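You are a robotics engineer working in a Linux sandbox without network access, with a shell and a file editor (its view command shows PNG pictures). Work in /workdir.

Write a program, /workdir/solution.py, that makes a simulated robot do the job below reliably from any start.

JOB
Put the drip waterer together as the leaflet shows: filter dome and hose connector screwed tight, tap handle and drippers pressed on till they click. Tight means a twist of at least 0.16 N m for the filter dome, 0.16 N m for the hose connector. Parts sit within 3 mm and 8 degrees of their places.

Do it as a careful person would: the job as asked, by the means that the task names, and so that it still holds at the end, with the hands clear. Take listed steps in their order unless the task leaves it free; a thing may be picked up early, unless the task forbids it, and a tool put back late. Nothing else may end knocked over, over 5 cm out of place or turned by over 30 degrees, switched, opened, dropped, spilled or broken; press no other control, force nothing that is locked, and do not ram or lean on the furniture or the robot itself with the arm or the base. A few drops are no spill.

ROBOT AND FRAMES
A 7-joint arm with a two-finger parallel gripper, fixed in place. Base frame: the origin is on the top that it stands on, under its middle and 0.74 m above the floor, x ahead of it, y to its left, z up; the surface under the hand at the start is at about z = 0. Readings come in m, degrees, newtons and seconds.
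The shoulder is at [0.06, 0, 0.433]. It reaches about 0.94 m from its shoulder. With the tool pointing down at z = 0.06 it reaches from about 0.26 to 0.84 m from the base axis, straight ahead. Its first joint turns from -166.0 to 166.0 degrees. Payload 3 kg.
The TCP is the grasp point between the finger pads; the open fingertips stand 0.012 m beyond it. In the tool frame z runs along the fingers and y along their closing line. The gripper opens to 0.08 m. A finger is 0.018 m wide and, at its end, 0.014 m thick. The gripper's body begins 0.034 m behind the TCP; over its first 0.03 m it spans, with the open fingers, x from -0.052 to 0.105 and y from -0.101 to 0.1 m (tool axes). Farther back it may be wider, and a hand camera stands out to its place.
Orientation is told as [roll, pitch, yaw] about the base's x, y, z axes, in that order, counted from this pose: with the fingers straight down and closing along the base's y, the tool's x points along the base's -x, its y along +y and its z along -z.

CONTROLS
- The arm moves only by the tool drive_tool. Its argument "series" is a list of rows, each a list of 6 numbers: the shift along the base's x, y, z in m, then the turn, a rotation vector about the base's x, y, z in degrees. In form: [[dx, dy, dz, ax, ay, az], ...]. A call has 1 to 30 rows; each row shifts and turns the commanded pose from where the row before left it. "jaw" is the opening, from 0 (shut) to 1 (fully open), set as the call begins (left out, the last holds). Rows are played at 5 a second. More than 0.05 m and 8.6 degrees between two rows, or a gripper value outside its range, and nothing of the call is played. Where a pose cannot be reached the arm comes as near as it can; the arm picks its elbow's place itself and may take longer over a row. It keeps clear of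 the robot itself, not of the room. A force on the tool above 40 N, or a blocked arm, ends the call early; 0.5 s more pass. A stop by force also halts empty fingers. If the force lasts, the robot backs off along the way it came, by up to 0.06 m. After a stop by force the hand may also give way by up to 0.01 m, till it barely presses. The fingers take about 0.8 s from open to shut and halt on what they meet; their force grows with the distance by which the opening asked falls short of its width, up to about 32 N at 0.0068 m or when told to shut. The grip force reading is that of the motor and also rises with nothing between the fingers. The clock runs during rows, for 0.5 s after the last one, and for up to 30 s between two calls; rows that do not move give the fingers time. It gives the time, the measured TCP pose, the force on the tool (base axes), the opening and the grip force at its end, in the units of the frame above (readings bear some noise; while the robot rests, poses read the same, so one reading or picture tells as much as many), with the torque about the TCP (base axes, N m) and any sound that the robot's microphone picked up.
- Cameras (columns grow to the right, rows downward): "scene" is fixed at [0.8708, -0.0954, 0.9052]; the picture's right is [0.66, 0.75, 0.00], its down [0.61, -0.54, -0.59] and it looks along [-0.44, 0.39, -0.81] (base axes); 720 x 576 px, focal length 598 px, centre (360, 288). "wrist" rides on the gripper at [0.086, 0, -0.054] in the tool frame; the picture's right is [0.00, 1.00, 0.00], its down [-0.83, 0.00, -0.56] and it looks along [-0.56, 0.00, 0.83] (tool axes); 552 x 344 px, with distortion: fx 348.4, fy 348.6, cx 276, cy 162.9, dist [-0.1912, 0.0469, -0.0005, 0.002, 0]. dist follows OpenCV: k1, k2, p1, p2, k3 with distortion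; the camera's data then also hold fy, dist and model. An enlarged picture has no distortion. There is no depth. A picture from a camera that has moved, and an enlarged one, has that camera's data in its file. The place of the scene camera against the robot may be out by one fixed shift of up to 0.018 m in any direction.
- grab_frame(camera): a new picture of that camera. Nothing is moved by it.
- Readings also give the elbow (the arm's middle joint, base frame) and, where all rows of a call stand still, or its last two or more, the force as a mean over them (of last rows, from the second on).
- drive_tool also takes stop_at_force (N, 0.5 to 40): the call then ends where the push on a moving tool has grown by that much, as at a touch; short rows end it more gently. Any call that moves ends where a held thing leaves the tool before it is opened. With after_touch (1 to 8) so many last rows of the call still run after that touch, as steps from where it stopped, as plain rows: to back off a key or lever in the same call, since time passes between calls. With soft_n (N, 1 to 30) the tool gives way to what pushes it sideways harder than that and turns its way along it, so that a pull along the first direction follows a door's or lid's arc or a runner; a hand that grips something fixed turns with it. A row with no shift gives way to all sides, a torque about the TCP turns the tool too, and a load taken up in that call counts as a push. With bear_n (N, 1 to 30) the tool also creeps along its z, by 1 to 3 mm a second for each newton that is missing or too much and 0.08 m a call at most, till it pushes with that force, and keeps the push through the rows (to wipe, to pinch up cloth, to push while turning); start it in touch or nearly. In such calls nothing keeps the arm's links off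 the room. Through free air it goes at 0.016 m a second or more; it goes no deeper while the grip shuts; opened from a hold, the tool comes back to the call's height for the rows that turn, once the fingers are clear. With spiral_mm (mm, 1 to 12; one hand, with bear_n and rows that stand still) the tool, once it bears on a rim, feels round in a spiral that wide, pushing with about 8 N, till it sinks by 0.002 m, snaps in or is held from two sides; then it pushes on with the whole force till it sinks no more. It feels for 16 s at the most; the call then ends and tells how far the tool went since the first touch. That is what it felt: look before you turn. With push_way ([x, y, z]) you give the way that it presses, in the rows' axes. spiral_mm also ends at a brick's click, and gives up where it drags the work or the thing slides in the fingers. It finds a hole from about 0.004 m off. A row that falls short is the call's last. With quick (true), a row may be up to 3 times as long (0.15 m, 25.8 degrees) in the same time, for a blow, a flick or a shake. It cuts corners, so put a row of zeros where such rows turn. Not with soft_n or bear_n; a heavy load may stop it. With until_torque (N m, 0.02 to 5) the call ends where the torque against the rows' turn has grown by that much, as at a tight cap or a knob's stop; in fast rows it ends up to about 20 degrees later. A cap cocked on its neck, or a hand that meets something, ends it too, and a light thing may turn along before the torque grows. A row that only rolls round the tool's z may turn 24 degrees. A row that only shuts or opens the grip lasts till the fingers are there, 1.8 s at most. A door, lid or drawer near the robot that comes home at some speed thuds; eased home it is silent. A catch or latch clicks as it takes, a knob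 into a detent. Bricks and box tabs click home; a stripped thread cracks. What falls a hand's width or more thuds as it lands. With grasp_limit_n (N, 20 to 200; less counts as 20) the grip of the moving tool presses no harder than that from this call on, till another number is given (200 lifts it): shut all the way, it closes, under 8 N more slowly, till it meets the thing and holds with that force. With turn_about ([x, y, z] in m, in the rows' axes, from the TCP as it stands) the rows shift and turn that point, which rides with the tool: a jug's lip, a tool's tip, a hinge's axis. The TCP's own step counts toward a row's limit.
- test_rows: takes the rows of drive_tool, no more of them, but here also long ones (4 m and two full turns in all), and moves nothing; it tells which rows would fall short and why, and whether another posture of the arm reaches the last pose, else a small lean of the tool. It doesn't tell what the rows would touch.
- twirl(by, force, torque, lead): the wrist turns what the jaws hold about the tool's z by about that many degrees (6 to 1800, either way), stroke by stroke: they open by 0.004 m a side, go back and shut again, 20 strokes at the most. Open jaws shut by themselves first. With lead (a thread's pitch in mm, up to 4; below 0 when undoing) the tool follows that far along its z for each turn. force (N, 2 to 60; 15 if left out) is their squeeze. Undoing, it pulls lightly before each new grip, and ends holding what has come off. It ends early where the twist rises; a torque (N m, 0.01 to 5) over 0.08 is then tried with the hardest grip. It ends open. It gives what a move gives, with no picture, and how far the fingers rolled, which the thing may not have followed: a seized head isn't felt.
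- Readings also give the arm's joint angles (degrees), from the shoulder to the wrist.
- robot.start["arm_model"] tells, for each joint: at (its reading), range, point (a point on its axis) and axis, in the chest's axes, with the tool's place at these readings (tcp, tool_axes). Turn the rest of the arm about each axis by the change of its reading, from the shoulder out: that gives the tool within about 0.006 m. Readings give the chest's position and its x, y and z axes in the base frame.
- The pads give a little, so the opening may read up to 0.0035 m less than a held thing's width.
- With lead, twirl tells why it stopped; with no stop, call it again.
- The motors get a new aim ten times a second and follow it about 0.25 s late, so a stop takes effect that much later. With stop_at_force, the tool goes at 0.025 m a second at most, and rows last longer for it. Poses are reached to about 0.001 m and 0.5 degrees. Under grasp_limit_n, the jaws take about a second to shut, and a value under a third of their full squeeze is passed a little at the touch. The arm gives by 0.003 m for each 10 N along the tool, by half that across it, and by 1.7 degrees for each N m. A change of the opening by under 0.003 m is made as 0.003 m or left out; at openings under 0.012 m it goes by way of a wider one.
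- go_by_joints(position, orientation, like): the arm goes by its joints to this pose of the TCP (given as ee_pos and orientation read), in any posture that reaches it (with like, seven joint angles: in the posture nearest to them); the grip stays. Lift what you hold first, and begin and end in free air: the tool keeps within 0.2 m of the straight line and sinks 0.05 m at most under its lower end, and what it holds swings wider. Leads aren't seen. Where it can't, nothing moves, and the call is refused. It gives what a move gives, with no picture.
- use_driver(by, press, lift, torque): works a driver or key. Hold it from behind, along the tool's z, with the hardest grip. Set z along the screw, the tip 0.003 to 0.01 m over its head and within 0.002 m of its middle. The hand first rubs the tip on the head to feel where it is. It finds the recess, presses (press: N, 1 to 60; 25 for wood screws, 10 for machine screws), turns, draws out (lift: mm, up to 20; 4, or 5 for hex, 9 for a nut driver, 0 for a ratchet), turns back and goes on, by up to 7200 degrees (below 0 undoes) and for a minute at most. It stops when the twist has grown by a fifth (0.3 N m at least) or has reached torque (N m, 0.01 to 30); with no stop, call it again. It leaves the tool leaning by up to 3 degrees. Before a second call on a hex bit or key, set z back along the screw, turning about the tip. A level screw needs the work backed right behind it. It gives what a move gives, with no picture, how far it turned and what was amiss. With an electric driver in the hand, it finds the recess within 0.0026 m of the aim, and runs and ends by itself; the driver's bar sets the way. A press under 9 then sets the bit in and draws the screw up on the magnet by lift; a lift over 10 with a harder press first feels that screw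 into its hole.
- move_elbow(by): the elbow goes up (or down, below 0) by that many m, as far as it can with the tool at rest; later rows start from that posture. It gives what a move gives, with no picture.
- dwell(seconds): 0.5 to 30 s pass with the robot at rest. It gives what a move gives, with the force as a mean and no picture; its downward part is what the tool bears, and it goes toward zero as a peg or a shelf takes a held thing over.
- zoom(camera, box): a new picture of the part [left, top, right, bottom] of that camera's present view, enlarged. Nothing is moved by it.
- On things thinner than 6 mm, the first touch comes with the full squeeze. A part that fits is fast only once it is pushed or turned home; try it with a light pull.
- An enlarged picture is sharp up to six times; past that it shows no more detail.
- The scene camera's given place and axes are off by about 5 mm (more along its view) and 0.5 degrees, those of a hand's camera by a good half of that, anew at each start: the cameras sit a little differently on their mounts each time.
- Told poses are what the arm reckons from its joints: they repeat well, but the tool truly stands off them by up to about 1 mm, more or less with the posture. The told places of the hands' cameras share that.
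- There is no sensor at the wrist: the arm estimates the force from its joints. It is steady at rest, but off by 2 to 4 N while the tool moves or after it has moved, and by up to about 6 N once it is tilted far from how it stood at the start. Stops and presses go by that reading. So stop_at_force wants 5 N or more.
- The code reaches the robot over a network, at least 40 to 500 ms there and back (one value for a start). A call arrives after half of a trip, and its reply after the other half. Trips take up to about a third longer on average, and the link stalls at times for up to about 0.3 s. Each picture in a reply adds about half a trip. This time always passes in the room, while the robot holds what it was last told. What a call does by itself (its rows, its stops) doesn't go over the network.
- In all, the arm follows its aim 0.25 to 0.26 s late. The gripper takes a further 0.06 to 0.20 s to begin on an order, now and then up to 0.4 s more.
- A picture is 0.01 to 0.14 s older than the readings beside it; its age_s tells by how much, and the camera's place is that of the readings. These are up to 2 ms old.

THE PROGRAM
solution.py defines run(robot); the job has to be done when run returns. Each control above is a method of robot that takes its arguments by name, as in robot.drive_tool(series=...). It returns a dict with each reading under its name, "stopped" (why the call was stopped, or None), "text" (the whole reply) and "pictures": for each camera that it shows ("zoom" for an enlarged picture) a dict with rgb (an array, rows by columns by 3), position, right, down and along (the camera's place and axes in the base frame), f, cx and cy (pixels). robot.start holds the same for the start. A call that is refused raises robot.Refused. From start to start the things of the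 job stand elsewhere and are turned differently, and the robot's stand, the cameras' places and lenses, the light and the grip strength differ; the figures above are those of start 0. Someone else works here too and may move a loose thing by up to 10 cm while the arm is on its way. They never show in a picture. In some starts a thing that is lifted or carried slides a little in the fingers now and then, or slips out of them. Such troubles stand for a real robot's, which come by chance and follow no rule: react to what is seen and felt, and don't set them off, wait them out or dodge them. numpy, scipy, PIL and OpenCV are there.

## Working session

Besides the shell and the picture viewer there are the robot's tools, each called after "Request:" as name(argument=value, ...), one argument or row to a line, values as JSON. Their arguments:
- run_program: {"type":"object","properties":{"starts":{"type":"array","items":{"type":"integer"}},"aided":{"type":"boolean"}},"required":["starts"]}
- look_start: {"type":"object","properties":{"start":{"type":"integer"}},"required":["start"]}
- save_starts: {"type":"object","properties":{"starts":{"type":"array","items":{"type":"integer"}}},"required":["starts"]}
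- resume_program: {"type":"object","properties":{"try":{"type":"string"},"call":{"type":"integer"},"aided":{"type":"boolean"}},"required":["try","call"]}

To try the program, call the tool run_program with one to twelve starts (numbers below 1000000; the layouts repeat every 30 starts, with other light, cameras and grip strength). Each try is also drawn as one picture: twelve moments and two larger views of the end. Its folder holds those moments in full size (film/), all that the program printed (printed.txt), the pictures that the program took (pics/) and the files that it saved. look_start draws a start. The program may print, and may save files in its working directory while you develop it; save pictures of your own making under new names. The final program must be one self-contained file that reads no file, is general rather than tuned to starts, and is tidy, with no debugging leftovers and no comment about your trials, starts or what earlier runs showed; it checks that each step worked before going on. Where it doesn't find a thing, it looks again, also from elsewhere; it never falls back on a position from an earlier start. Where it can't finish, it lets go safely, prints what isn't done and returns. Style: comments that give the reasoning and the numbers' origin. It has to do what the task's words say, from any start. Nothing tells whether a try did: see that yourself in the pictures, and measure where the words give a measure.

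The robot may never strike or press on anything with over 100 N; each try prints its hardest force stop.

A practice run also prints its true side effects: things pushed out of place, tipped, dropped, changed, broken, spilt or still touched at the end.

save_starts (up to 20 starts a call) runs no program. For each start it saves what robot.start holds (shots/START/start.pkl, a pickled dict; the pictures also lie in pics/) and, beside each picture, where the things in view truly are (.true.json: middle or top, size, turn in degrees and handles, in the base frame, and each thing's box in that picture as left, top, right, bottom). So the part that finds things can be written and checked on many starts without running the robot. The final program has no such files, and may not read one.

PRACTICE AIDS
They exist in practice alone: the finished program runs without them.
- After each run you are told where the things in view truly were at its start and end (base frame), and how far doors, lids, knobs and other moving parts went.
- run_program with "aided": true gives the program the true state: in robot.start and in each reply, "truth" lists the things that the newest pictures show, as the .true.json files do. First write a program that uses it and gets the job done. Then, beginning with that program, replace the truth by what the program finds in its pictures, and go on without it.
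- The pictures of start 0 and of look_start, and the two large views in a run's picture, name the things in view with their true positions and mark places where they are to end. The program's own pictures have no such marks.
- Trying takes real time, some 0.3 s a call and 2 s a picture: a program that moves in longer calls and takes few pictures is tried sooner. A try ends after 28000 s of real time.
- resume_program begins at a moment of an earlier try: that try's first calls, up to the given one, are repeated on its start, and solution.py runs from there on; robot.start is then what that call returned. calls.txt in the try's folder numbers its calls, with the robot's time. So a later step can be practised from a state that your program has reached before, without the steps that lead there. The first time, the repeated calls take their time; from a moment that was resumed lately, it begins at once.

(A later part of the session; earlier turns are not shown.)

```bash
cd /workdir && cat src/e_see.py src/f_things.py
```

```text
# ---------------------------------------------------------------------------
# Pictures, colours, and fitting a known shape to its outline.
# ---------------------------------------------------------------------------

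def ramp(value, none, full):
    return np.clip((value - none) / (full - none), 0, 1)


# How well a pixel suits a colour, from 0 to 1. The picture is balanced so that the mat is a
# neutral grey of brightness v = 1; a = log(red / green) and b = log(blue / green). The limits lie
# midway between the things' measured colours: wood (0.25, -0.35), brass (0.3, -1.2), the handle
# (0.7, -0.7), red (1.0, -0.05), green (-0.7, -0.6), the dome (-0.2, 0.25), the base plate (-0.2, -0.1),
# white (0.04, 0.02) and black (0.04, 0.07).
COLOURS = {
    "red": lambda a, b, v: np.minimum(ramp(a, 0.35, 0.7), ramp(b + 0.42 * a, -0.06, 0.06)),
    "orange": lambda a, b, v: np.minimum(ramp(a + 0.22 * b, 0.2, 0.4), ramp(b + 0.42 * a, 0.06, -0.06)),
    "yellow": lambda a, b, v: np.minimum(ramp(-b - a, 0.15, 0.5), ramp(a, -0.25, -0.05)),
    "green": lambda a, b, v: np.minimum(ramp(-a, 0.25, 0.55), ramp(-b, 0.2, 0.45)),
    # Over wood the dome's clear wall is only grey.
    "blue": lambda a, b, v: 0.7 * ramp(b - 0.6 * a, 0.08, 0.22) + 0.3 * ramp(b - 0.6 * a, -0.45, -0.15),
    "black": lambda a, b, v: ramp(v, 1.0, 0.65) * ramp(b + a / 2, 0.01, 0.06) * ramp(np.hypot(a - 0.04, b - 0.07), 0.16, 0.1),
    "white": lambda a, b, v: ramp(v + 6 * np.minimum(a, 0.05), 1.15, 1.55) * ramp(np.hypot(a - 0.04, b - 0.02), 0.14, 0.08),
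    "plate": lambda a, b, v: np.minimum(ramp(-a, 0.05, 0.15), ramp(v, 0.95, 0.8)) * (b < 0.03) * (a > -0.45),
    "dark": lambda a, b, v: ramp(v, 1.4, 0.7),
}


class Picture:
    """An undistorted picture. `told` is its camera's pose as told, `pose` as we believe it."""

    def __init__(self, raw, correction=np.eye(4), mat=None, opening=None, tool=None):
        self.told = frame(np.c_[raw["right"], raw["down"], raw["along"]], 1000 * np.array(raw["position"]))
        self.pose = self.told @ correction
        self.f, self.centre = raw["f"], np.array([raw["cx"], raw["cy"]]) - 0.5
        self.raw = cv2.GaussianBlur(np.asarray(raw["rgb"], np.float32), (0, 0), 0.9)
        self.size = self.raw.shape[:2]
        self.opening, self.tool = opening, tool
        self.balance(np.median(self.raw, (0, 1)).mean() * np.ones(3) if mat is None else mat)

    def balance(self, mat):
        self.rgb = self.raw / np.float32(mat)
        logs = np.log(self.rgb + 0.065)       # the offset calms the grain in dark pixels
        self.tones = logs[..., 0] - logs[..., 1], logs[..., 2] - logs[..., 1], self.rgb.mean(-1)
        self.maps = {}

    def colour(self, name):
        if name not in self.maps:
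            self.maps[name] = COLOURS[name](*self.tones).astype(np.float32)
        return self.maps[name]

    def lens(self, points):
        """Pixels of points that are told in the camera's axes."""
        return self.f * points[..., :2] / np.maximum(points[..., 2:], 1.0) + self.centre

    def pixels(self, points):
        return self.lens(place(inv(self.pose), points))

    def scale(self, point):
        """Pixels for each millimetre at the point."""
        return self.f / max(1.0, at(inv(self.pose), *point)[2])

    def ray(self, pixels):
        return (pixels - self.centre) / self.f @ self.pose[:3, :2].T + self.pose[:3, 2]

    def on_level(self, pixels, z):
        rays = self.ray(pixels)
        return self.pose[:3, 3] + rays * (z - self.pose[2, 3]) / np.minimum(rays[..., 2:], -1e-3)

    def inside(self, pixels, border=0):
        return ((pixels >= border) & (pixels <= np.array(self.size[::-1]) - 1 - border)).all(-1)

    def sample(self, image, pixels):
        return map_coordinates(image, [pixels[..., 1], pixels[..., 0]], order=1, mode="nearest")

    def paint(self, pieces, view):
        """The mask of convex pieces whose frame stands at `view` in the camera's axes."""
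        mask = np.zeros(self.size, np.uint8)
        for piece in pieces:
            points = place(view, piece)
            if (points[:, 2] > 5).sum() >= 3:
                corners = np.clip(self.lens(points[points[:, 2] > 5]), -8000, 8000)
                cv2.fillConvexPoly(mask, cv2.convexHull(np.rint(16 * corners).astype(np.int32)), 1, shift=4)
        return mask


def lathe(*profile, sides=32):
    """The convex solid that the (radius, height) pairs sweep round z."""
    a = np.arange(sides) * 2 * np.pi / sides
    return np.vstack([np.c_[r * np.cos(a), r * np.sin(a), np.full(sides, float(z))] for r, z in profile])


def brick(half_x, half_y, z0, z1, edge=0.0):
    """A box round z whose edges are rounded with the radius `edge`."""
    signs = np.stack(grid([-1, 1], [-1, 1], [-1, 1]), -1)
    ways = unit(np.stack(grid([0, 1], [0, 1], [0, 1]), -1)[1:].astype(float))
    corner = np.array([half_x, half_y, (z1 - z0) / 2]) - edge + edge * ways
    return np.unique((signs[:, None] * corner).reshape(-1, 3), axis=0) + [0, 0, (z0 + z1) / 2]


def grown(mask, pixels):
    return cv2.dilate(mask, np.ones((2 * int(pixels) + 1,) * 2, np.uint8))


@dataclass
class Sight:
    """A shape in a picture. view(x) is its pose in the camera's axes, given the unknowns x."""
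    picture: Picture
    pieces: list
    colour: str
    view: object
    hidden: np.ndarray = None
    core: np.ndarray = None     # a piece round z of another colour, which hides what is behind it
    support: float = 0.0        # the share of the outline that lay on an edge in the last fit
    count: int = 0

    def outline(self, x):
        """Points of the shape on its visible outline, and the outward normals in the picture."""
        picture, view = self.picture, self.view(x)
        points, normals = [], []
        for piece in self.pieces:
            pixels = picture.lens(place(view, piece))
            hull = cv2.convexHull(pixels.astype(np.float32), returnPoints=False)[:, 0]
            sides = pixels[np.roll(hull, -1)] - pixels[hull]
            ends = np.cumsum(length(sides))
            marks = np.linspace(0, ends[-1], int(np.clip(ends[-1] / 4, 8, 200)), endpoint=False)
            i = np.searchsorted(ends, marks, side="right")
            share = 1 - (ends[i] - marks) / length(sides)[i]
            points.append(piece[hull[i]] + share[:, None] * (piece[np.roll(hull, -1)[i]] - piece[hull[i]]))
            normals.append(unit(sides[i, ::-1] * [1, -1]))
        points, normals = np.vstack(points), np.vstack(normals)
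        pixels = picture.lens(place(view, points))
        keep = picture.inside(pixels, 4) & (picture.sample(picture.paint(self.pieces, view), pixels + 2 * normals) == 0)
        if self.hidden is not None:
            keep &= picture.sample(self.hidden, pixels) == 0
        if self.core is not None:
            behind = np.sum(points[:, :2] * (at(inv(view)) - points)[:, :2], -1) < 0
            keep &= ~behind | (picture.sample(picture.paint([self.core], view), pixels) == 0)
        return points[keep], normals[keep]

    def edges(self, x, reach):
        """For points on the outline, where the edge of the colour lies within `reach` mm of each."""
        picture, view = self.picture, self.view(x)
        points, normals = self.outline(x)
        seen = place(view, points)
        mm = np.median(seen[:, 2]) / picture.f if len(points) else 1.0
        n = int(np.clip(reach / mm, 2, 60))
        offsets = np.arange(-n - 4, n + 5)
        lines = picture.lens(seen)[:, None] + offsets[:, None] * normals[:, None]
        colour = picture.sample(picture.colour(self.colour), lines)
        rgb = np.stack([picture.sample(picture.rgb[..., k], lines) for k in range(3)], -1)
        # The colour tells which edge it is; the steepest change of the picture tells just where.
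        fall = (colour[:, :-8] + colour[:, 2:-6] - colour[:, 6:-2] - colour[:, 8:]) / 2
        slope = length(rgb[:, 2:] - rgb[:, :-2])
        merit = (np.maximum(fall, 0) + 0.04 * colour[:, 1:-7]) * np.sqrt(slope[:, 3:-3])
        merit *= np.exp(-0.5 * (offsets[4:-4] / (n + 1)) ** 2)
        peak = (slope[:, 3:-3] >= slope[:, 2:-4]) & (slope[:, 3:-3] >= slope[:, 4:-2])
        row, k = np.arange(len(points)), np.argmax(merit * peak, 1)
        before, top, after = (slope[row, k + j] for j in (2, 3, 4))
        found = k - n + 0.5 * (after - before) / np.maximum(2 * top - before - after, 1e-6)
        weight = ramp((merit * peak)[row, k], 0.005, 0.1) * ramp(top, 0.02, 0.06)
        return points, normals, picture.lens(seen) + np.clip(found, -n - 1, n + 1)[:, None] * normals, weight, mm


def fit(sights, spread, reach, x=None):
    """The unknowns that lay the shapes' outlines on the pictures' edges.

    `spread` is how far from zero each unknown is expected to be, and `reach` how far off
    (in mm) the outlines may be at first. Returns the unknowns and their remaining spread.
    """
    spread = np.asarray(spread, float)
    x = np.zeros(len(spread)) if x is None else x.copy()
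    for far in np.r_[np.geomspace(reach, 0.7, 5), 0.7]:
        found = [sight.edges(x, far) for sight in sights]

        def misses(x):
            return [np.sum((s.picture.lens(place(s.view(x), points)) - edge) * normals, -1) * mm
                    for s, (points, normals, edge, _, mm) in zip(sights, found)]

        # Neighbouring points share their errors, so an outline counts as 40 points of 0.15 mm at most.
        trust = np.concatenate([w * min(1.0, 40 / max(len(w), 1)) / max(0.15, 0.5 * mm) ** 2 for *_, w, mm in found])
        soft = np.concatenate([np.full(len(w), max(far / 3, 0.8 * mm)) for *_, w, mm in found])
        r = np.concatenate(misses(x))
        J = np.stack([(np.concatenate(misses(x + 0.01 * e)) - r) / 0.01 for e in np.eye(len(x))], -1)
        dx = np.zeros(len(x))
        for _ in range(4):
            w = trust / (1 + ((r + J @ dx) / soft) ** 2) ** 2
            H = J.T @ (w[:, None] * J) + np.diag(spread ** -2)
            dx = -np.linalg.solve(H, J.T @ (w * r) + x / spread ** 2)
        x = x + dx
    for sight, miss, (*_, w, mm) in zip(sights, misses(x), found):
        sight.count = len(w)
        sight.support = float(np.mean((np.abs(miss) < max(0.45, mm)) * np.minimum(1, 3 * w))) if len(w) else 0.0
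    return x, np.sqrt(np.diag(np.linalg.inv(H)))


# ---------------------------------------------------------------------------
# The things of the job. Sizes were measured in close pictures of the hand's camera.
# The manifold's frame lies on the table under its middle: x runs from the inlet to the
# last outlet, and y points to the leaflet.
# ---------------------------------------------------------------------------

MAT_TOP, BODY_TOP, NECK_TOP = 8.0, 50.0, 69.0
INLET_X, TAP_X, FILTER_X = -145.0, -88.0, -20.0
OUTLET_X = 46.0 + 35.0 * np.arange(4)
INLET = [lathe((10, 50), (10, 59.5), (8.6, 61)) + [INLET_X, 0, 0]]
TAP = [place(shift(TAP_X) @ turn("z", 30), lathe((10.9, 50), (10.9, 55), sides=6)),
       brick(3.2, 3.2, 55, 67) + [TAP_X, 0, 0]]
OUTLETS = [[lathe((2.9, 50), (2.9, 57.7), (1.8, 61), sides=16) + [x, 0, 0]] for x in OUTLET_X]
BORE = [lathe((12.5, NECK_TOP)) + [FILTER_X, 0, 0]]
BRASS = INLET + TAP + sum(OUTLETS, [])

MAT = box((-400, 400), (-160, 170), (-50, MAT_TOP))
TABLE = box((-2000, 2000), (-2000, 2000), (-200, 0))
BASE_PLATE = box((-180, 180), (-45, 45), (0, 18))
CORNER_STOPS = [box(sorted((160 * i, 188 * i)), sorted((26 * j, 53 * j)), (0, 18)) for i in (-1, 1) for j in (-1, 1)]
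BODY = [box((-166, 166), (-17, 17), (0, BODY_TOP)), post(27.5, 0, 55, FILTER_X), post(18.5, 0, NECK_TOP, FILTER_X)]
FITTINGS = [post(10, 0, 61, INLET_X), post(11, 0, 55, TAP_X), post(5, 0, 67, TAP_X)] + [post(3, 0, 61, x) for x in OUTLET_X]
RING_RAILS = [box((x - 3, x + 3), (22, 98), (0, 18)) for x in (-264, -236)]
RING_REST = box((-267, -233), (22, 98), (0, 18))
# The leaflet leans back by 30 degrees from y = 180 to the window sill; the wall is behind it.
LEAFLET = [Block(shift(0, 180) @ turn("x", -30) @ shift(0, 40, 150), np.array([210.0, 40.0, 160.0])),
           box((-210, 210), (180, 380), (0, 4))]
WALL = [box((-2000, 2000), (330, 900), (245, 300)), box((-2000, 2000), (380, 900), (0, 2000))]


UPRIGHT, UPSIDE_DOWN = (0, 0), (180, 0)


@dataclass
class Hold:
    """A way to pinch a part: along which of its axes, how high up, and how wide it is there."""
    axis: str
    height: float
    width: float
    backs: tuple = (0, 3, 6)        # how far the TCP may stay behind that point
    final: bool = True              # whether the part can be mounted in this hold
    out: float = 0.0                # how far the pinch is from the part's axis

    @property
    def opening(self):
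        """7 mm to spare on each side; inside the ring there is room for 4."""
        return self.width + (8 if self.out else 14)


@dataclass(eq=False)
class Part:
    """A loose part. Its frame lies in the middle of the face that is down once it is mounted."""
    name: str
    colour: str
    pieces: list            # convex pieces that make up its outline
    blocks: list            # its bulk, for keeping clear of it
    rests: list             # turns about its x and y that it can come to rest in
    holds: list
    seat: tuple             # x and z of its frame on the manifold, and z of the top of what it goes on
    joint: str              # "laid", "pushed", "screwed" or "clicked"
    pitch: float = 0.0      # of its thread; both threads take three turns
    lean: float = 5.0       # it settles when let go with this tilt: two thirds of what tips it over
    drop: float = 0.0       # how far over its seat it has to be let go
    over: float = 0.0       # the top of anything higher that it has to pass over on its way down
    push: tuple = None      # the height of the face that fingertips can press on, and their opening for it
    tone: float = None      # its log(red / green), where another part has a like colour
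    cap: list = None        # the piece that alone shows its colour from afar
    core: np.ndarray = None         # a piece of another colour between them: the cartridge's grey mesh
    round: bool = True
    convex: bool = False    # see-through, latticed or a ring: its patch of colour is taken by the hull
    reversible: bool = False        # both its ends are alike
    pose: np.ndarray = None
    sure: float = 0.0       # how well the last sighting bore that pose out, from 0 to 1
    mounted: bool = False

    def __post_init__(self):
        self.points = np.vstack(self.pieces)
        self.rim = self.seat[2] - self.seat[1]
        self.rise = max(self.seat[2], self.over) - self.seat[1]
        self.patch = [self.points] if self.convex else self.pieces
        self.outline = self.patch if self.joint == "laid" else self.pieces
        self.height = self.points[:, 2].max()
        self.radius = length(self.points[:, :2]).max()
        self.skin = np.vstack([block.skin(9) for block in self.blocks])
        self.slants = [0, -10, 10, -20, 20] if self.joint == "clicked" else [0]     # of the hand that mounts it
        self.shams = []     # places where something was taken for it that a close look did not bear out

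    def middle(self, T=None):
        return at(self.pose if T is None else T, z=self.height / 2)

    def resting(self, rest, yaw, x, y, level):
        """Its pose in that rest, with its middle over (x, y) and its lowest point at z = level."""
        T = turn("x", rest[0]) @ turn("y", rest[1]) @ shift(z=-self.height / 2)
        return shift(x, y, level - place(T, self.points)[:, 2].min()) @ turn("z", yaw) @ T

    def tilt(self, T=None):
        return angle((self.pose if T is None else T)[..., :3, 2], UP)

    def nudged(self, T, x):
        """The pose T shifted by x[:3] and turned by x[3:6] about the part's middle."""
        middle = self.middle(T)
        return shift(*middle) @ step(x) @ shift(*-middle) @ T

    def alike(self, T):
        """The poses that can't be told from T."""
        return [T] + [T @ shift(z=self.height) @ turn("x", 180)] * self.reversible


def make_parts():
    """The parts in the order of the leaflet's steps 2 to 7."""
    sector = np.array([(r * np.cos(a), r * np.sin(a), z) for r in (19.5, 27) for a in (0, np.pi / 12) for z in (0, 5)])
    ring = [place(turn("z", a), sector) for a in range(0, 360, 15)]
    cartridge = [lathe((11, 0), (12, 1), (12, 5)), lathe((12, 23), (12, 25)), lathe((12, 43), (12, 47), (11, 48))]
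    dome = [lathe((25.3, 0), (25.3, 17.6)), lathe((22.3, 17.6), (22.3, 55.5), (20.9, 57.7), (13, 59.4), (4, 60))]
    connector = [lathe((15.6, 0), (15.6, 17), (13, 20.5)), lathe((8.2, 20.5), (8.2, 28.5)),
                 lathe((6.6, 28.5), (6.6, 32.5)), lathe((6.6, 32), (7.8, 33), (7.8, 39), (5.8, 43))]
    handle = [brick(8, 8, 0, 12, 0.6), brick(24, 6, 12, 28, 3)]
    dripper = [lathe((9.4, 0), (9.4, 19.5), (3.3, 22)), lathe((3.3, 22), (2.6, 27.3), sides=12),
               lathe((2.6, 27.3), (3.3, 28), (1.8, 33), sides=12)]
    parts = [
        Part("sealing ring", "red", ring, [post(27, 0, 5)], [UPRIGHT],
             [Hold("x", 2.5, 9, (10.2,), out=22.5)], (FILTER_X, 55, NECK_TOP), "laid",
             drop=15.5, convex=True, reversible=True),
        Part("filter cartridge", "yellow", cartridge, [post(12, 0, 48)], [UPRIGHT, (90, 0)],
             [Hold("x", 40, 24, (0,)), Hold("x", 28, 24, final=False), Hold("z", 24, 48, final=False)],
             (FILTER_X, 55, NECK_TOP), "pushed",
             lean=15, push=(48, 0), tone=0.16, cap=cartridge[2:], core=lathe((11, 5), (11, 43)), convex=True, reversible=True),
        Part("filter dome", "blue", dome, [post(25.5, 0, 18), post(22.5, 18, 60)], [UPRIGHT, (95, 0)],
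             [Hold("x", 40, 46, (0,))], (FILTER_X, 58.4, NECK_TOP), "screwed", pitch=3.0, lean=25, over=103, convex=True),
        Part("hose connector", "yellow", connector, [post(16, 0, 20.5), post(8.2, 20.5, 43)], [UPRIGHT, (109, 0)],
             [Hold("x", 13, 31)], (INLET_X, 50.5, 61), "screwed", pitch=1.7, lean=33, tone=0.34),
        Part("tap handle", "orange", handle, [box((-8, 8), (-8, 8), (0, 12)), box((-24, 24), (-6, 6), (12, 28))],
             [UPRIGHT, (97, 0), UPSIDE_DOWN, (0, 37)],
             [Hold("x", 20, 48, (0, 3, 6, 9), final=False), Hold("z", 14, 28, (0, 3, 6, 9), final=False), Hold("y", 21, 12, (6,))],
             (TAP_X, 56, 67), "clicked", lean=15, push=(28, 0), round=False),
    ]
    for colour, x in zip(("red", "black", "green", "white"), OUTLET_X):
        parts.append(Part(f"{colour} dripper", colour, dripper, [post(9.5, 0, 21), post(3.3, 21, 33)],
                          [UPRIGHT, (89, 0)], [Hold("x", 12, 18.8), Hold("z", 16.5, 33, final=False)],
                          (x, 50.5, 61), "clicked", lean=25, push=(21.5, 9)))
    return parts


def corners(blocks):
    return [block.skin(15 if block.round else 1e4) for block in blocks]


def find_manifold(picture):
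    """The manifold's pose to some millimetres, from its dark green plate and its two big brass fittings."""
    cell = 5.0
    x, y = np.meshgrid(*[np.arange(-900, 900, cell)] * 2)

    def from_above(colour, z):
        points = np.stack([x, y, np.full_like(x, z)], -1)
        pixels = picture.pixels(points)
        shown = picture.inside(pixels) & (place(inv(picture.pose), points)[..., 2] > 50)
        return picture.sample(picture.colour(colour), pixels) * shown

    plate, brass = from_above("plate", 18), from_above("yellow", 57)
    brass = ramp(cv2.blur(brass, (3, 3)) - cv2.blur(brass, (11, 11)), 0, 0.4)
    brass = cv2.GaussianBlur(cv2.dilate(brass, np.ones((2, 2))), (0, 0), 0.8)
    u, v = np.meshgrid(*[cell * np.arange(-44, 45)] * 2)
    best = (0.0, None)
    for yaw in np.arange(0, 360, 1.5):
        c, s = np.cos(np.radians(yaw)), np.sin(np.radians(yaw))
        # The body hides the plate's middle, so only the rim counts, against what lies round it.
        outside = np.maximum(np.abs(c * u + s * v) - 180, np.abs(c * v - s * u) - 45)
        rim, around = (outside > -15) & (outside <= 0), (outside > 0) & (outside < 25)
        match = cv2.filter2D(plate, -1, np.float32(rim / rim.sum() - 2 * around / around.sum()))
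        for along in (INLET_X, TAP_X):
            move = np.float32([[1, 0, -along * c / cell], [0, 1, -along * s / cell]])
            match = match * (0.6 + 0.4 * cv2.warpAffine(brass, move, brass.shape))
        match *= (y * c - x * s > 100) & (np.hypot(x, y) < 800)       # in reach, and facing the robot
        k = np.unravel_index(np.argmax(match), match.shape)
        if match[k] > best[0]:
            best = (match[k], shift(x[k], y[k]) @ turn("z", yaw))
    log("manifold score", float(best[0]) * 100)  # DEV
    return best[1] if best[0] > 0.18 else None


def blobs(picture, part, hidden):
    """Filled masks of the patches that have the part's colour."""
    mask = np.uint8((picture.colour(part.colour) > 0.5) & (hidden == 0))
    gap = int(np.clip(picture.f / 170, 1, 9)) if part.convex else 1
    closed = cv2.morphologyEx(mask, cv2.MORPH_CLOSE, cv2.getStructuringElement(cv2.MORPH_ELLIPSE, (2 * gap + 1,) * 2))
    if part.colour in ("black", "white", "blue"):       # drops shadow lines, edges of the mat and grain
        closed = cv2.morphologyEx(closed, cv2.MORPH_OPEN, np.ones((3, 3), np.uint8))
    outlines = cv2.findContours(closed, cv2.RETR_EXTERNAL, cv2.CHAIN_APPROX_SIMPLE)[0]
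    for outline in sorted(outlines, key=cv2.contourArea, reverse=True)[:25]:
        if cv2.contourArea(outline) > 25:
            blob = np.zeros_like(mask)
            cv2.fillPoly(blob, [cv2.convexHull(outline) if part.convex else outline], 1)
            yield blob


def centroid(mask):
    m = cv2.moments(mask, True)
    return np.array([m["m10"], m["m01"]]) / max(m["m00"], 1), m["m00"]


def compare(blob, mask):
    """The overlap of two masks when laid middle on middle, and the shift in pixels that this takes."""
    off = centroid(blob)[0] - centroid(mask)[0]
    mask = np.roll(mask, np.rint(off[::-1]).astype(int), (0, 1))
    return np.count_nonzero(mask & blob) / np.count_nonzero(mask | blob), off


def guesses(picture, part, blob, ground):
    """Poses of rest at the height `ground` that explain the blob, as (overlap, pose)."""
    middle, area = centroid(blob)
    spot = picture.on_level(middle, ground + 12)
    typical = picture.scale(spot) ** 2 * part.radius * (2 * part.height if part.height > 10 else 3 * part.radius)
    if not 0.2 < area / typical < 2.0:
        return []
    doubt = 0.0
    if part.tone is not None:
        tone = np.median(picture.tones[0][(blob > 0) & (picture.colour(part.colour) > 0.5)])
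        doubt = 2.5 * max(0.0, abs(tone - part.tone) - 0.07)
    found = []
    for rest, outline in [(rest, part.patch) for rest in part.rests] + [(UPRIGHT, part.cap)] * bool(part.cap):
        plain = rest in (UPRIGHT, UPSIDE_DOWN)
        for yaw in [0] if plain and part.round else range(0, 180 if plain else 360, 15):
            T = part.resting(rest, yaw, 0, 0, ground)
            z = place(T, np.vstack(outline))[:, 2].mean()
            T = shift(*picture.on_level(middle, z)[:2]) @ T
            overlap, off = compare(blob, picture.paint(outline, inv(picture.pose) @ T))
            T = shift(*(picture.on_level(middle + off, z) - picture.on_level(middle, z))) @ T
            # The cartridge and the dome are set out standing; many a lying pose has much the same outline.
            unlikely = 0.1 * (part.convex and not plain)
            found.append((overlap - doubt - unlikely, T))
    return found


def meeting(pictures, pixels):
    """The point nearest to the rays through one pixel of each picture."""
    rays = np.array([unit(picture.ray(pixel)) for picture, pixel in zip(pictures, pixels)])
    across = np.eye(3) - rays[:, :, None] * rays[:, None]
    return np.linalg.solve(across.sum(0), sum(A @ at(picture.pose) for A, picture in zip(across, pictures)))


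def free_guesses(pictures, part, patches):
    """Poses at any slope and height that explain a blob in each of two pictures, as (overlap, pose)."""
    middles = np.array([centroid(blob)[0] for blob in patches])
    middle, found = meeting(pictures, middles), []
    for tilt in range(0, 91 if part.reversible else 181, 15):
        ways = max(1, round(18 * np.sin(np.radians(tilt))))
        for yaw, spin in itertools.product(np.arange(ways) * 360 / ways, [0] if part.round else range(0, 180, 30)):
            T = shift(*middle) @ turn("z", yaw) @ turn("x", tilt) @ turn("z", spin) @ shift(z=-part.height / 2)
            overlaps, offs = zip(*[compare(blob, picture.paint(part.patch, inv(picture.pose) @ T))
                                   for picture, blob in zip(pictures, patches)])
            found.append((np.mean(overlaps), shift(*meeting(pictures, middles + offs) - middle) @ T))
    return found
```

```bash
cd /workdir && cat src/g_bench.py src/h_eyes.py
```

```text
# ---------------------------------------------------------------------------
# What is known of the bench, and finding the parts in a picture of it.
# ---------------------------------------------------------------------------

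class Bench:
    def __init__(self, manifold):
        self.manifold = manifold
        self.parts = make_parts()
        self.held = self.grip = None      # the part in the hand, and the tool's pose in that part's frame

    def ground(self, point):
        """The height of what lies under the point: the rails, the manifold's plate, the mat or the table."""
        local = np.r_[at(inv(self.manifold), *point)[:2], 4.0]
        for block in (RING_REST, BASE_PLATE, MAT):
            if block.distance(local) < 0:
                return block.pose[2, 3] + block.half[2]
        return 0.0

    def levels(self, picture, pixel):
        """The heights of what a part seen at this pixel may rest on: the ground, or else the manifold's top."""
        point = picture.on_level(pixel, MAT_TOP + 12)
        x, y, _ = at(inv(self.manifold), *point)
        if abs(x) < 600 and -450 < y < 380:
            yield self.ground(point)
            for block, top in ((BODY[0], BODY_TOP), (BODY[2], NECK_TOP)):
                if block.distance(at(inv(self.manifold), *picture.on_level(pixel, top + 12)[:2], 4)) < 3:
                    yield top

    def obstacles(self, but=None, margin=0.0):
        """Everything but the part `but` and what the hand holds; loose parts count as `margin` bigger."""
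        fixed = [TABLE, MAT, BASE_PLATE] + CORNER_STOPS + BODY + FITTINGS + RING_RAILS + LEAFLET + WALL
        blocks = [block.moved(self.manifold) for block in fixed]
        for part in self.parts:
            if part not in (but, self.held) and part.sure:
                blocks += [block.moved(part.pose, 0.0 if part.mounted else margin) for block in part.blocks]
        return blocks

    def loose(self, but=None):
        return [block.moved(part.pose) for part in self.parts for block in part.blocks
                if part.sure and not part.mounted and part not in (but, self.held)]

    def seat(self, part):
        return self.manifold @ shift(part.seat[0], 0, part.seat[1])

    def from_seat(self, part):
        """How far the part was from its seat when last seen, as seen from above."""
        return np.inf if part.pose is None else length((part.middle() - at(self.seat(part)))[:2])

    def on_seat(self, part):
        off = inv(self.seat(part)) @ min(part.alike(part.pose), key=part.tilt)
        square = part.round or abs(wrap(heading(off[:2, 0]), 180)) < 10
        return length(off[:2, 3]) < 3 and off[2, 3] < part.rim + 2 and part.tilt(off) < 8 and square

    def fingers(self, picture):
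        """Where the fingers cover the picture."""
        pieces = [(piece + [0, picture.opening / 2, 0]) * [1, side, 1] for piece in corners(FINGER) for side in (1, -1)]
        return grown(picture.paint(pieces, inv(picture.pose) @ picture.tool), picture.f / 90)

    def clutter(self, picture, part=None, T=None):
        """Where the picture shows things that could be taken for the part, or that hide it at the pose T."""
        # Shadows, lettering and gleams can pass for black or white on anything.
        plain = part is None or part.colour in ("black", "white")
        things = [([block], corners([block]), self.manifold, plain) for block in BODY]
        things += [([block], corners([block]), self.manifold, plain or part.colour in ("yellow", "orange")) for block in FITTINGS]
        things += [(other.blocks, other.patch, other.pose, plain or other.colour == part.colour or other is self.held)
                   for other in self.parts if other is not part and (other.mounted or other is self.held)]
        rays = None if T is None else np.linspace(at(picture.pose), place(T, part.skin[::3]), 40)[:-2]
        view = inv(picture.pose)
        mask = picture.paint(corners(LEAFLET), view @ self.manifold) | picture.paint(corners(STAND + TRUNK), view)
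        for blocks, pieces, pose, alike in things:
            if alike or (T is not None and clearance(place(inv(pose), rays), blocks).min() < 0):
                mask |= picture.paint(pieces, view @ pose)
        return grown(mask, picture.f / 120) | self.fingers(picture)

    def mat_colour(self, picture):
        """The mat's colour in the picture, or None where little of it shows."""
        u, v = grid(np.arange(4, picture.size[1], 8), np.arange(4, picture.size[0], 8))
        x, y = place(inv(self.manifold), picture.on_level(np.c_[u, v], MAT_TOP)).T[:2]
        bare = (np.abs(x) < 390) & (np.abs(y - 5) < 155) & ((np.abs(x) > 195) | (np.abs(y) > 60))
        bare &= self.clutter(picture)[v, u] == 0
        return np.median(picture.raw[v[bare], u[bare]], 0) if bare.mean() > 0.15 else None

    def spot(self, picture, part):
        """Poses that the part may have in the picture, as (overlap, pose), the best first."""
        found, hidden = [], self.clutter(picture, part)
        fringe = grown(np.pad(hidden[1:-1, 1:-1], 1, constant_values=1), 2)
        for blob in blobs(picture, part, hidden):
            cut = 0.15 * (blob & fringe).any()        # it may be the tip of something bigger
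            for ground in self.levels(picture, centroid(blob)[0]):
                for overlap, T in guesses(picture, part, blob, ground):
                    shams = sum(length(part.middle(T) - sham) < 25 for sham in part.shams)
                    found.append((overlap - cut - 0.15 * shams - 0.1 * (ground >= BODY_TOP), T))
        for rival in self.parts:        # two parts of one colour can't both be the same patch
            if rival.colour == part.colour and rival not in (part, self.held) and rival.sure:
                found = [(overlap, T) for overlap, T in found
                         if overlap > rival.sure or length(part.middle(T) - rival.middle()) > 22]
        return sorted(found, key=lambda guess: -guess[0])

    def shows(self, picture, part, T):
        """The share of the part's image at pose T that has its colour; None if that place is out of sight."""
        mask = picture.paint(part.pieces, inv(picture.pose) @ T) > 0
        open_view = mask & (self.clutter(picture, part, T) == 0)
        if not picture.inside(picture.pixels(place(T, part.skin))).all() or open_view.sum() <= 0.7 * mask.sum():
            return None
        return float(np.mean(picture.colour(part.colour)[open_view] > 0.5))

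    def notice(self, picture):
        """Brings the loose parts' places up to date from a wide picture, as someone may have moved them."""
        for part in self.parts:
            if part.mounted or part is self.held:
                continue
            share = self.shows(picture, part, part.pose) if part.sure else None
            if share is not None and share < 0.1:
                log("   gone:", part.name)  # DEV
                part.sure = 0.0
            for overlap, T in self.spot(picture, part)[:1]:
                # A second patch of the colour has to look very right to count against a known place.
                elsewhere = part.sure and share is None and length(part.middle(T) - part.middle()) > 25
                if overlap > max(0.45, min(part.sure, 0.78) if elsewhere else part.sure):
                    if part.pose is not None and length(part.middle(T) - part.middle()) > 25: log("   moved:", part.name, part.middle(), part.middle(T), overlap)  # DEV
                    part.pose, part.sure = T, overlap

    def refine(self, pictures, part, T):
        """The pose near T that suits the part's outline in the pictures, and its support in each."""
        # On even ground a part keeps its height and slope; at an edge, or leaning on something, it may have any.
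        ways = 1.2 * max(part.radius, part.height / 2) * np.vstack([np.eye(3)[:2], -np.eye(3)[:2]])
        grounds = [self.ground(part.middle(T) + way) for way in ways]
        slope = min(abs(part.tilt(same) - sum(rest)) for rest in part.rests for same in part.alike(T))
        spread, reach = [3, 3, 0.7, 2, 2, 10] if abs(T[2, 2]) < 0.99 else [3, 3, 0.4, 0.2, 0.2, 10], 3
        if np.ptp(grounds) or slope > 5 or abs(place(T, part.points)[:, 2].min() - grounds[0]) > 2:
            spread, reach = [4, 4, 4, 7, 7, 10], 5
        # The tool stands off its told pose a little differently at each picture.
        sights = [Sight(picture, part.outline, part.colour,
                        lambda x, k=k, back=inv(picture.pose): back @ shift(*np.r_[x[6:], 0, 0, 0][3 * k:3 * k + 3]) @ part.nudged(T, x),
                        self.clutter(picture, part, T), part.core) for k, picture in enumerate(pictures)]
        x, _ = fit(sights, spread + [0.5] * (3 * len(pictures) - 3), reach)
        show(f"refine {part.name}", sights, x)  # DEV
        return part.nudged(T, x), [sight.support * min(1.0, sight.count / 25) for sight in sights]

    def judge(self, pictures, part, found):
        """The guess whose edges the pictures bear out best, refined, as (merit, pose); the pose is None if none holds."""
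        tried, best = [], (0.0, None)
        for overlap, T in sorted(found, key=lambda guess: -guess[0]):
            if overlap < 0.4 or len(tried) == 5:
                break
            axes = slice(2 if part.round else 0, 3)         # a round part's spin makes no difference
            if all(length(part.middle(T) - part.middle(other)) > 6 or angle(same[:3, axes].T, other[:3, axes].T).max() > 40
                   for other in tried for same in part.alike(T)):
                tried.append(T)
                T, supports = self.refine(pictures, part, T)
                log("   guess", part.name, overlap, np.array(supports), part.middle(T), part.tilt(T))  # DEV
                if min(supports) > 0.5 and overlap / 2 + np.mean(supports) > best[0]:
                    best = (overlap / 2 + np.mean(supports), T)
        return best

    def measure(self, pictures, part):
        """The part's pose from close pictures, or None."""
        merit, T = self.judge(pictures, part, sum((self.spot(picture, part) for picture in pictures), []))
        if merit < 1.2 and len(pictures) == 2:      # a part that has fallen may lean on something or lie on top of it
            patches = []
            for picture in pictures:
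                near = grown(picture.paint([part.points], inv(picture.pose) @ part.pose), 8 * picture.scale(part.middle()))
                patches.append(max(blobs(picture, part, self.clutter(picture, part)), key=lambda blob: (blob & near).sum(), default=None))
            if all(blob is not None for blob in patches):
                other = self.judge(pictures, part, free_guesses(pictures, part, patches))
                log("   free", merit, other[0])  # DEV
                T = other[1] if other[0] > merit + 0.1 else T
        return T


# ---------------------------------------------------------------------------
# Looking with the hand's camera.
# ---------------------------------------------------------------------------

# Spots on the manifold's frame to look at from high up: first the mat, then what lies round it.
SURVEY = [(0, -60), (-270, -60), (270, -60), (-270, 70), (270, 70), (0, 70)]
OUTSKIRTS = [(0, -260), (-280, -260), (280, -260), (-480, 0), (480, 0), (-380, 230), (380, 230)]
# Distance, elevations and rolls of the camera for a close look: the best first, then for parts that are hard to get at.
CLOSE_VIEWS = [(190, [56, 70], [0]), (220, [35, 45, 60, 80], [0, 45, -45]), (300, [30, 45, 60, 80], [0, 90, -90, 180])]


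class Eyes:
    def __init__(self, arm):
        self.arm = arm
        self.lens = Picture(arm.robot.start["pictures"]["wrist"])
        self.mount = inv(arm.pose) @ self.lens.told
        self.correction = np.eye(4)
        self.mat = None
        self.bench = None

    def snap(self, point=None, field=None):
        """A picture: the whole view, or the part of it that is `field` mm wide at the point."""
        size = np.array(self.lens.size[::-1])
        middle, half = size / 2, size / 2
        if point is not None:
            seen = at(inv(self.arm.pose @ self.mount), *point)
            half = half * np.clip(self.lens.f * field / max(seen[2], 1) / size[0], 1 / 6, 1)
            middle = np.clip(self.lens.lens(seen), half, size - half)
        raw = self.arm.robot.zoom(camera="wrist", box=[int(v) for v in np.r_[middle - half, middle + half]])
        picture = Picture(raw["pictures"]["zoom"], self.correction, self.mat, self.arm.opening, self.arm.pose)
        if self.bench and self.bench.held:
            self.bench.held.pose = self.arm.pose @ inv(self.bench.grip)
        mat = self.bench.mat_colour(picture) if self.bench else None
        if mat is not None:
            self.mat = mat
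            picture.balance(mat)
        return picture

    def glance(self):
        picture = self.snap()
        self.bench.notice(picture)
        return picture

    def face(self, point, distance, azimuths, elevations, rolls=(0,), unlike=None, margin=20.0):
        """Brings the camera to look at the point, from the handiest of these directions. False if none will do."""
        arm, blocks = self.arm, self.bench.obstacles()
        azimuth, elevation, roll = grid(azimuths, elevations, rolls)
        camera = shift(*point) @ turn("z", azimuth) @ turn("y", -90 - elevation) @ turn("z", roll - 90) @ shift(z=-distance)
        T = camera @ inv(self.mount)
        tilt = angle(T[:, :3, 2], -UP)
        ok = tilt < 62
        if unlike is not None:
            ok &= angle(camera[:, :3, 2], unlike) > 28
        tall = [block for block in blocks + STAND + TRUNK if block.distance(point) > 22]
        ok &= clearance(np.linspace(at(camera), point, 24).swapaxes(0, 1), tall) > 10
        ok[ok] = hand_clearance(T[ok], 80, blocks + STAND + TRUNK) > margin
        options = []
        for k in np.flatnonzero(ok):
            for q, cost in itertools.islice(arm.choices(T[k], blocks, margin), 1):
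                options.append((cost + tilt[k] / 40, k, q))
        for _, _, q in sorted(options)[:3]:
            try:
                arm.travel(q, blocks, margin)
            except NoWay:
                continue
            arm.grip(80)        # takes the fingers out of the view and lets the arm come to rest
            return True
        return False

    def overlook(self, x, y, margin=20.0):
        """A wide view down on that spot of the manifold's frame. False if the camera can't get there."""
        point, yaw = at(self.bench.manifold, x, y, MAT_TOP), heading(self.bench.manifold[:2, 0])
        return (self.face(point, 380, yaw + np.array([-120, -90, -60]), [90, 78, 66], [0, 180, 20, -20], margin=margin)
                or self.face(point, 380, np.arange(0, 360, 30), [75, 60, 45], [0, 180], margin=margin))

    def sweep(self):
        """Pictures in which the manifold may show: the first ones, then from a ring high round the shoulder."""
        arm = self.arm
        yield Picture(arm.robot.start["pictures"]["scene"])
        yield self.snap()
        bearing = heading(arm.pose[:2, 3])
        for swing in (0, -45, -90, 45, 90):
            T = turn("z", bearing + swing) @ shift(380, 0, 430) @ turn("y", -35) @ FINGERS_DOWN
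            q, _ = next(arm.choices(T, [TABLE]), (None, None))
            if q is not None and abs(wrap(bearing + swing)) < 110:
                arm.travel(q, [TABLE.moved(shift(z=min(280, arm.pose[2, 3] - 40)))])
                arm.wait()
                yield self.snap()
                yield Picture(arm.robot.grab_frame(camera="scene")["pictures"]["scene"])

    def survey(self):
        """Finds the manifold and the parts, and learns how the camera really sits on the hand."""
        for picture in self.sweep():
            rough = find_manifold(picture)
            if rough is not None:
                self.bench = Bench(rough)
                # The scene camera may misplace things by 35 mm, so the first way keeps that much farther off.
                better = find_manifold(self.snap()) if self.overlook(*SURVEY[0], margin=50.0) else None
                if better is not None:
                    self.bench.manifold = better
                    break
        else:
            raise Trouble("the manifold was not found")
        self.glance()
        for spot in SURVEY[1:] + OUTSKIRTS:
            if (spot in SURVEY or not all(part.sure for part in self.bench.parts)) and self.overlook(*spot):
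                self.glance()
        for _ in range(3):
            if self.calibrate():
                return
        raise Trouble("the manifold could not be measured")

    def fittings(self, picture, view):
        """Sights of the manifold's bare brass fittings and of the filter's bore."""
        hidden = self.bench.fingers(picture)
        for part in self.bench.parts:
            if part.sure:
                hidden |= grown(picture.paint([part.points], inv(picture.pose) @ part.pose), picture.f / 100)
        return [Sight(picture, BRASS, "yellow", view, hidden), Sight(picture, BORE, "dark", view, hidden)]

    def calibrate(self):
        """Fits the camera's seat on the hand and the manifold's pose together, to views from all round."""
        manifold, pictures = self.bench.manifold, []
        for x, azimuth in ((-105, -90), (-105, -160), (-10, -120), (-10, -20), (95, -30), (95, -150)):
            point, azimuth = at(manifold, x, 0, 55), heading(manifold[:2, 0]) + azimuth
            if any(self.face(point, 170, azimuth + np.array([-wide, 0, wide]), [56, 70]) for wide in (20, 45)):
                self.glance()
                pictures.append(self.snap(point, 170))
        sights = []
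        for k, picture in enumerate(pictures):
            sights += self.fittings(picture, lambda x, k=k, told=picture.told: inv(told @ step(x[:6]))
                                    @ shift(*x[10 + 3 * k:13 + 3 * k]) @ manifold @ shift(*x[6:9]) @ turn("z", x[9]))
        if len(pictures) < 4:
            return False
        # Spreads: the camera's seat as the robot's description tells, the manifold as found, the arm's 1 mm.
        spread = [3, 3, 3, 0.35, 0.35, 0.35, 6, 6, 0.4, 2] + [0.4] * (3 * len(pictures))
        x, _ = fit(sights, spread, 12)
        x, _ = fit(sights, spread, 4, x)
        log("calibration", x[:6], x[6:10], np.abs(x[10:]).max(), np.array([s.support for s in sights]))  # DEV
        self.correction = step(x[:6])
        self.bench.manifold = manifold @ shift(*x[6:9]) @ turn("z", x[9])
        return np.median([sight.support for sight in sights[::2]]) > 0.55

    def search(self, part):
        """Wide views, nearest to where the part was last seen first, until it shows."""
        last = np.zeros(3) if part.pose is None else at(inv(self.bench.manifold), *part.middle())
        spots = sorted(SURVEY + OUTSKIRTS, key=lambda spot: length(spot - last[:2]))
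        for spot in [last[:2]] + spots:
            if self.overlook(*spot):
                self.glance()
                if part.sure:
                    return
        part.shams = []
        raise Lost(f"the {part.name} is nowhere to be seen")

    def locate(self, part):
        """Measures the loose part's pose from two sides, and returns the pictures."""
        for _ in range(4):
            if not part.sure:
                self.search(part)
            pictures = []
            for _ in range(6):
                point, unlike = part.middle(), pictures[0].pose[:3, 2] if pictures else None
                if not any(self.face(point, distance, np.arange(0, 360, 30), elevations, rolls, unlike)
                           for distance, elevations, rolls in CLOSE_VIEWS):
                    break
                self.glance()
                moved = length(part.middle() - point) > 25
                pictures = [] if moved else pictures + [self.snap(part.middle(), 150)]
                if not part.sure or len(pictures) == 2:
                    break
            T = self.bench.measure(pictures, part) if pictures and part.sure else None
            if T is not None:
                part.pose, part.sure, part.shams = T, 1.0, []
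                log("located", part.name, part.middle(), "tilt", part.tilt(), "heading", heading(T[:3, 2]))  # DEV
                return pictures
            keep("unmeasured", pictures[-1]) if pictures else 0  # DEV
            part.sure = 0.0
            part.shams.append(part.middle())
        raise Trouble(f"the {part.name} could not be measured")

    def in_hand(self, over_seat):
        """The grip as a picture shows it, or None. Over the seat, the same view corrects the manifold's place."""
        arm, bench, part, grip = self.arm, self.bench, self.bench.held, self.bench.grip
        arm.wait()
        picture = self.snap(part.middle(arm.pose @ inv(grip)), 135)
        back = inv(picture.pose) @ arm.pose
        # Between flat pads a part can slide along them and swing about the closing line, and little else.
        spread = np.array([1.5, 0.6, 3, 1, 3, 1] if not part.holds[0].out else [1.5, 1, 2, 4, 4, 4])
        sag = np.r_[-arm.pose[2, :3] * [1, 0, 1], 0, 0, 0]
        best = (0.4, None)
        for swung, slid in itertools.product((0, -7, 7, -15, 15), (0, 5, 10)):
            held = step(slid * sag) @ turn("y", swung) @ inv(grip)
            sight = Sight(picture, part.outline, part.colour, lambda x: back @ step(x) @ held, bench.fingers(picture), part.core)
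            # Faint edges can feign a swing, so one counts only if it makes the outline fit much better.
            x = None
            for turning, reach in ((0.03, 3.5), (1, 1.5)):
                x, _ = fit([sight], spread * np.repeat([1, turning], 3), reach, x)
                support = sight.support * min(1.0, sight.count / 25)
                if support > best[0] + (0.12 if swung or turning == 1 else 0.05):
                    best = (support, step(x) @ held)
                    show(f"held {part.name}", [sight], x)  # DEV
            if best[0] > (0.75 if slid or swung else 0.55):
                break
        keep("lost", picture) if best[0] < 0.6 else 0  # DEV
        if best[1] is not None:
            log("in hand", part.name, best[0], difference(inv(grip), best[1]))  # DEV
            part.pose = arm.pose @ best[1]
        if over_seat:
            manifold, picture = bench.manifold, self.snap(at(part.pose), 135)
            sights = self.fittings(picture, lambda x: inv(picture.pose) @ manifold @ shift(*x))
            x, _ = fit(sights, [1, 1, 0.2], 3)
            show("seat", sights, x)  # DEV
            log("seat", x, sights[0].support, sights[0].count)  # DEV
            if sights[0].support > 0.5:
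                bench.manifold = manifold @ shift(x[0], x[1])
        return None if best[1] is None else inv(best[1])

    def inspect(self, part):
        """The part's shift and turn from its seat, in the manifold's axes; None if it isn't on it."""
        bench, seat = self.bench, self.bench.seat(part)
        self.arm.wait()
        for azimuth in (None, -60, -120):
            if azimuth is not None and not self.face(part.middle(seat), 190, heading(seat[:2, 0]) + azimuth + np.array([-20, 0, 20]), [50, 65]):
                continue
            picture = self.snap(part.middle(seat), 135)
            view = inv(picture.pose)
            hidden = bench.fingers(picture)
            if part.joint == "laid":
                hidden |= picture.paint([lathe((19, 55), (19, 70))], view @ bench.manifold @ shift(FILTER_X))
            outline = part.cap or part.outline        # the cartridge's foot is out of sight in the bore
            for other in bench.parts:
                if other.mounted and other.seat[0] != part.seat[0]:
                    hidden |= picture.paint(other.pieces, view @ other.pose)
            for height in (0, 5, 10):
                sight = Sight(picture, outline, part.colour, lambda x: view @ seat @ step(x), hidden)
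                x, _ = fit([sight], [0.7, 0.7, 6, 2, 2, 4], 3.5, np.r_[0.0, 0, height, 0, 0, 0])
                show(f"seated {part.name}", [sight], x)  # DEV
                log("seated?", part.name, x, sight.support, sight.count)  # DEV
                if sight.support > 0.55 and sight.count > 25:
                    return x
        return None
```

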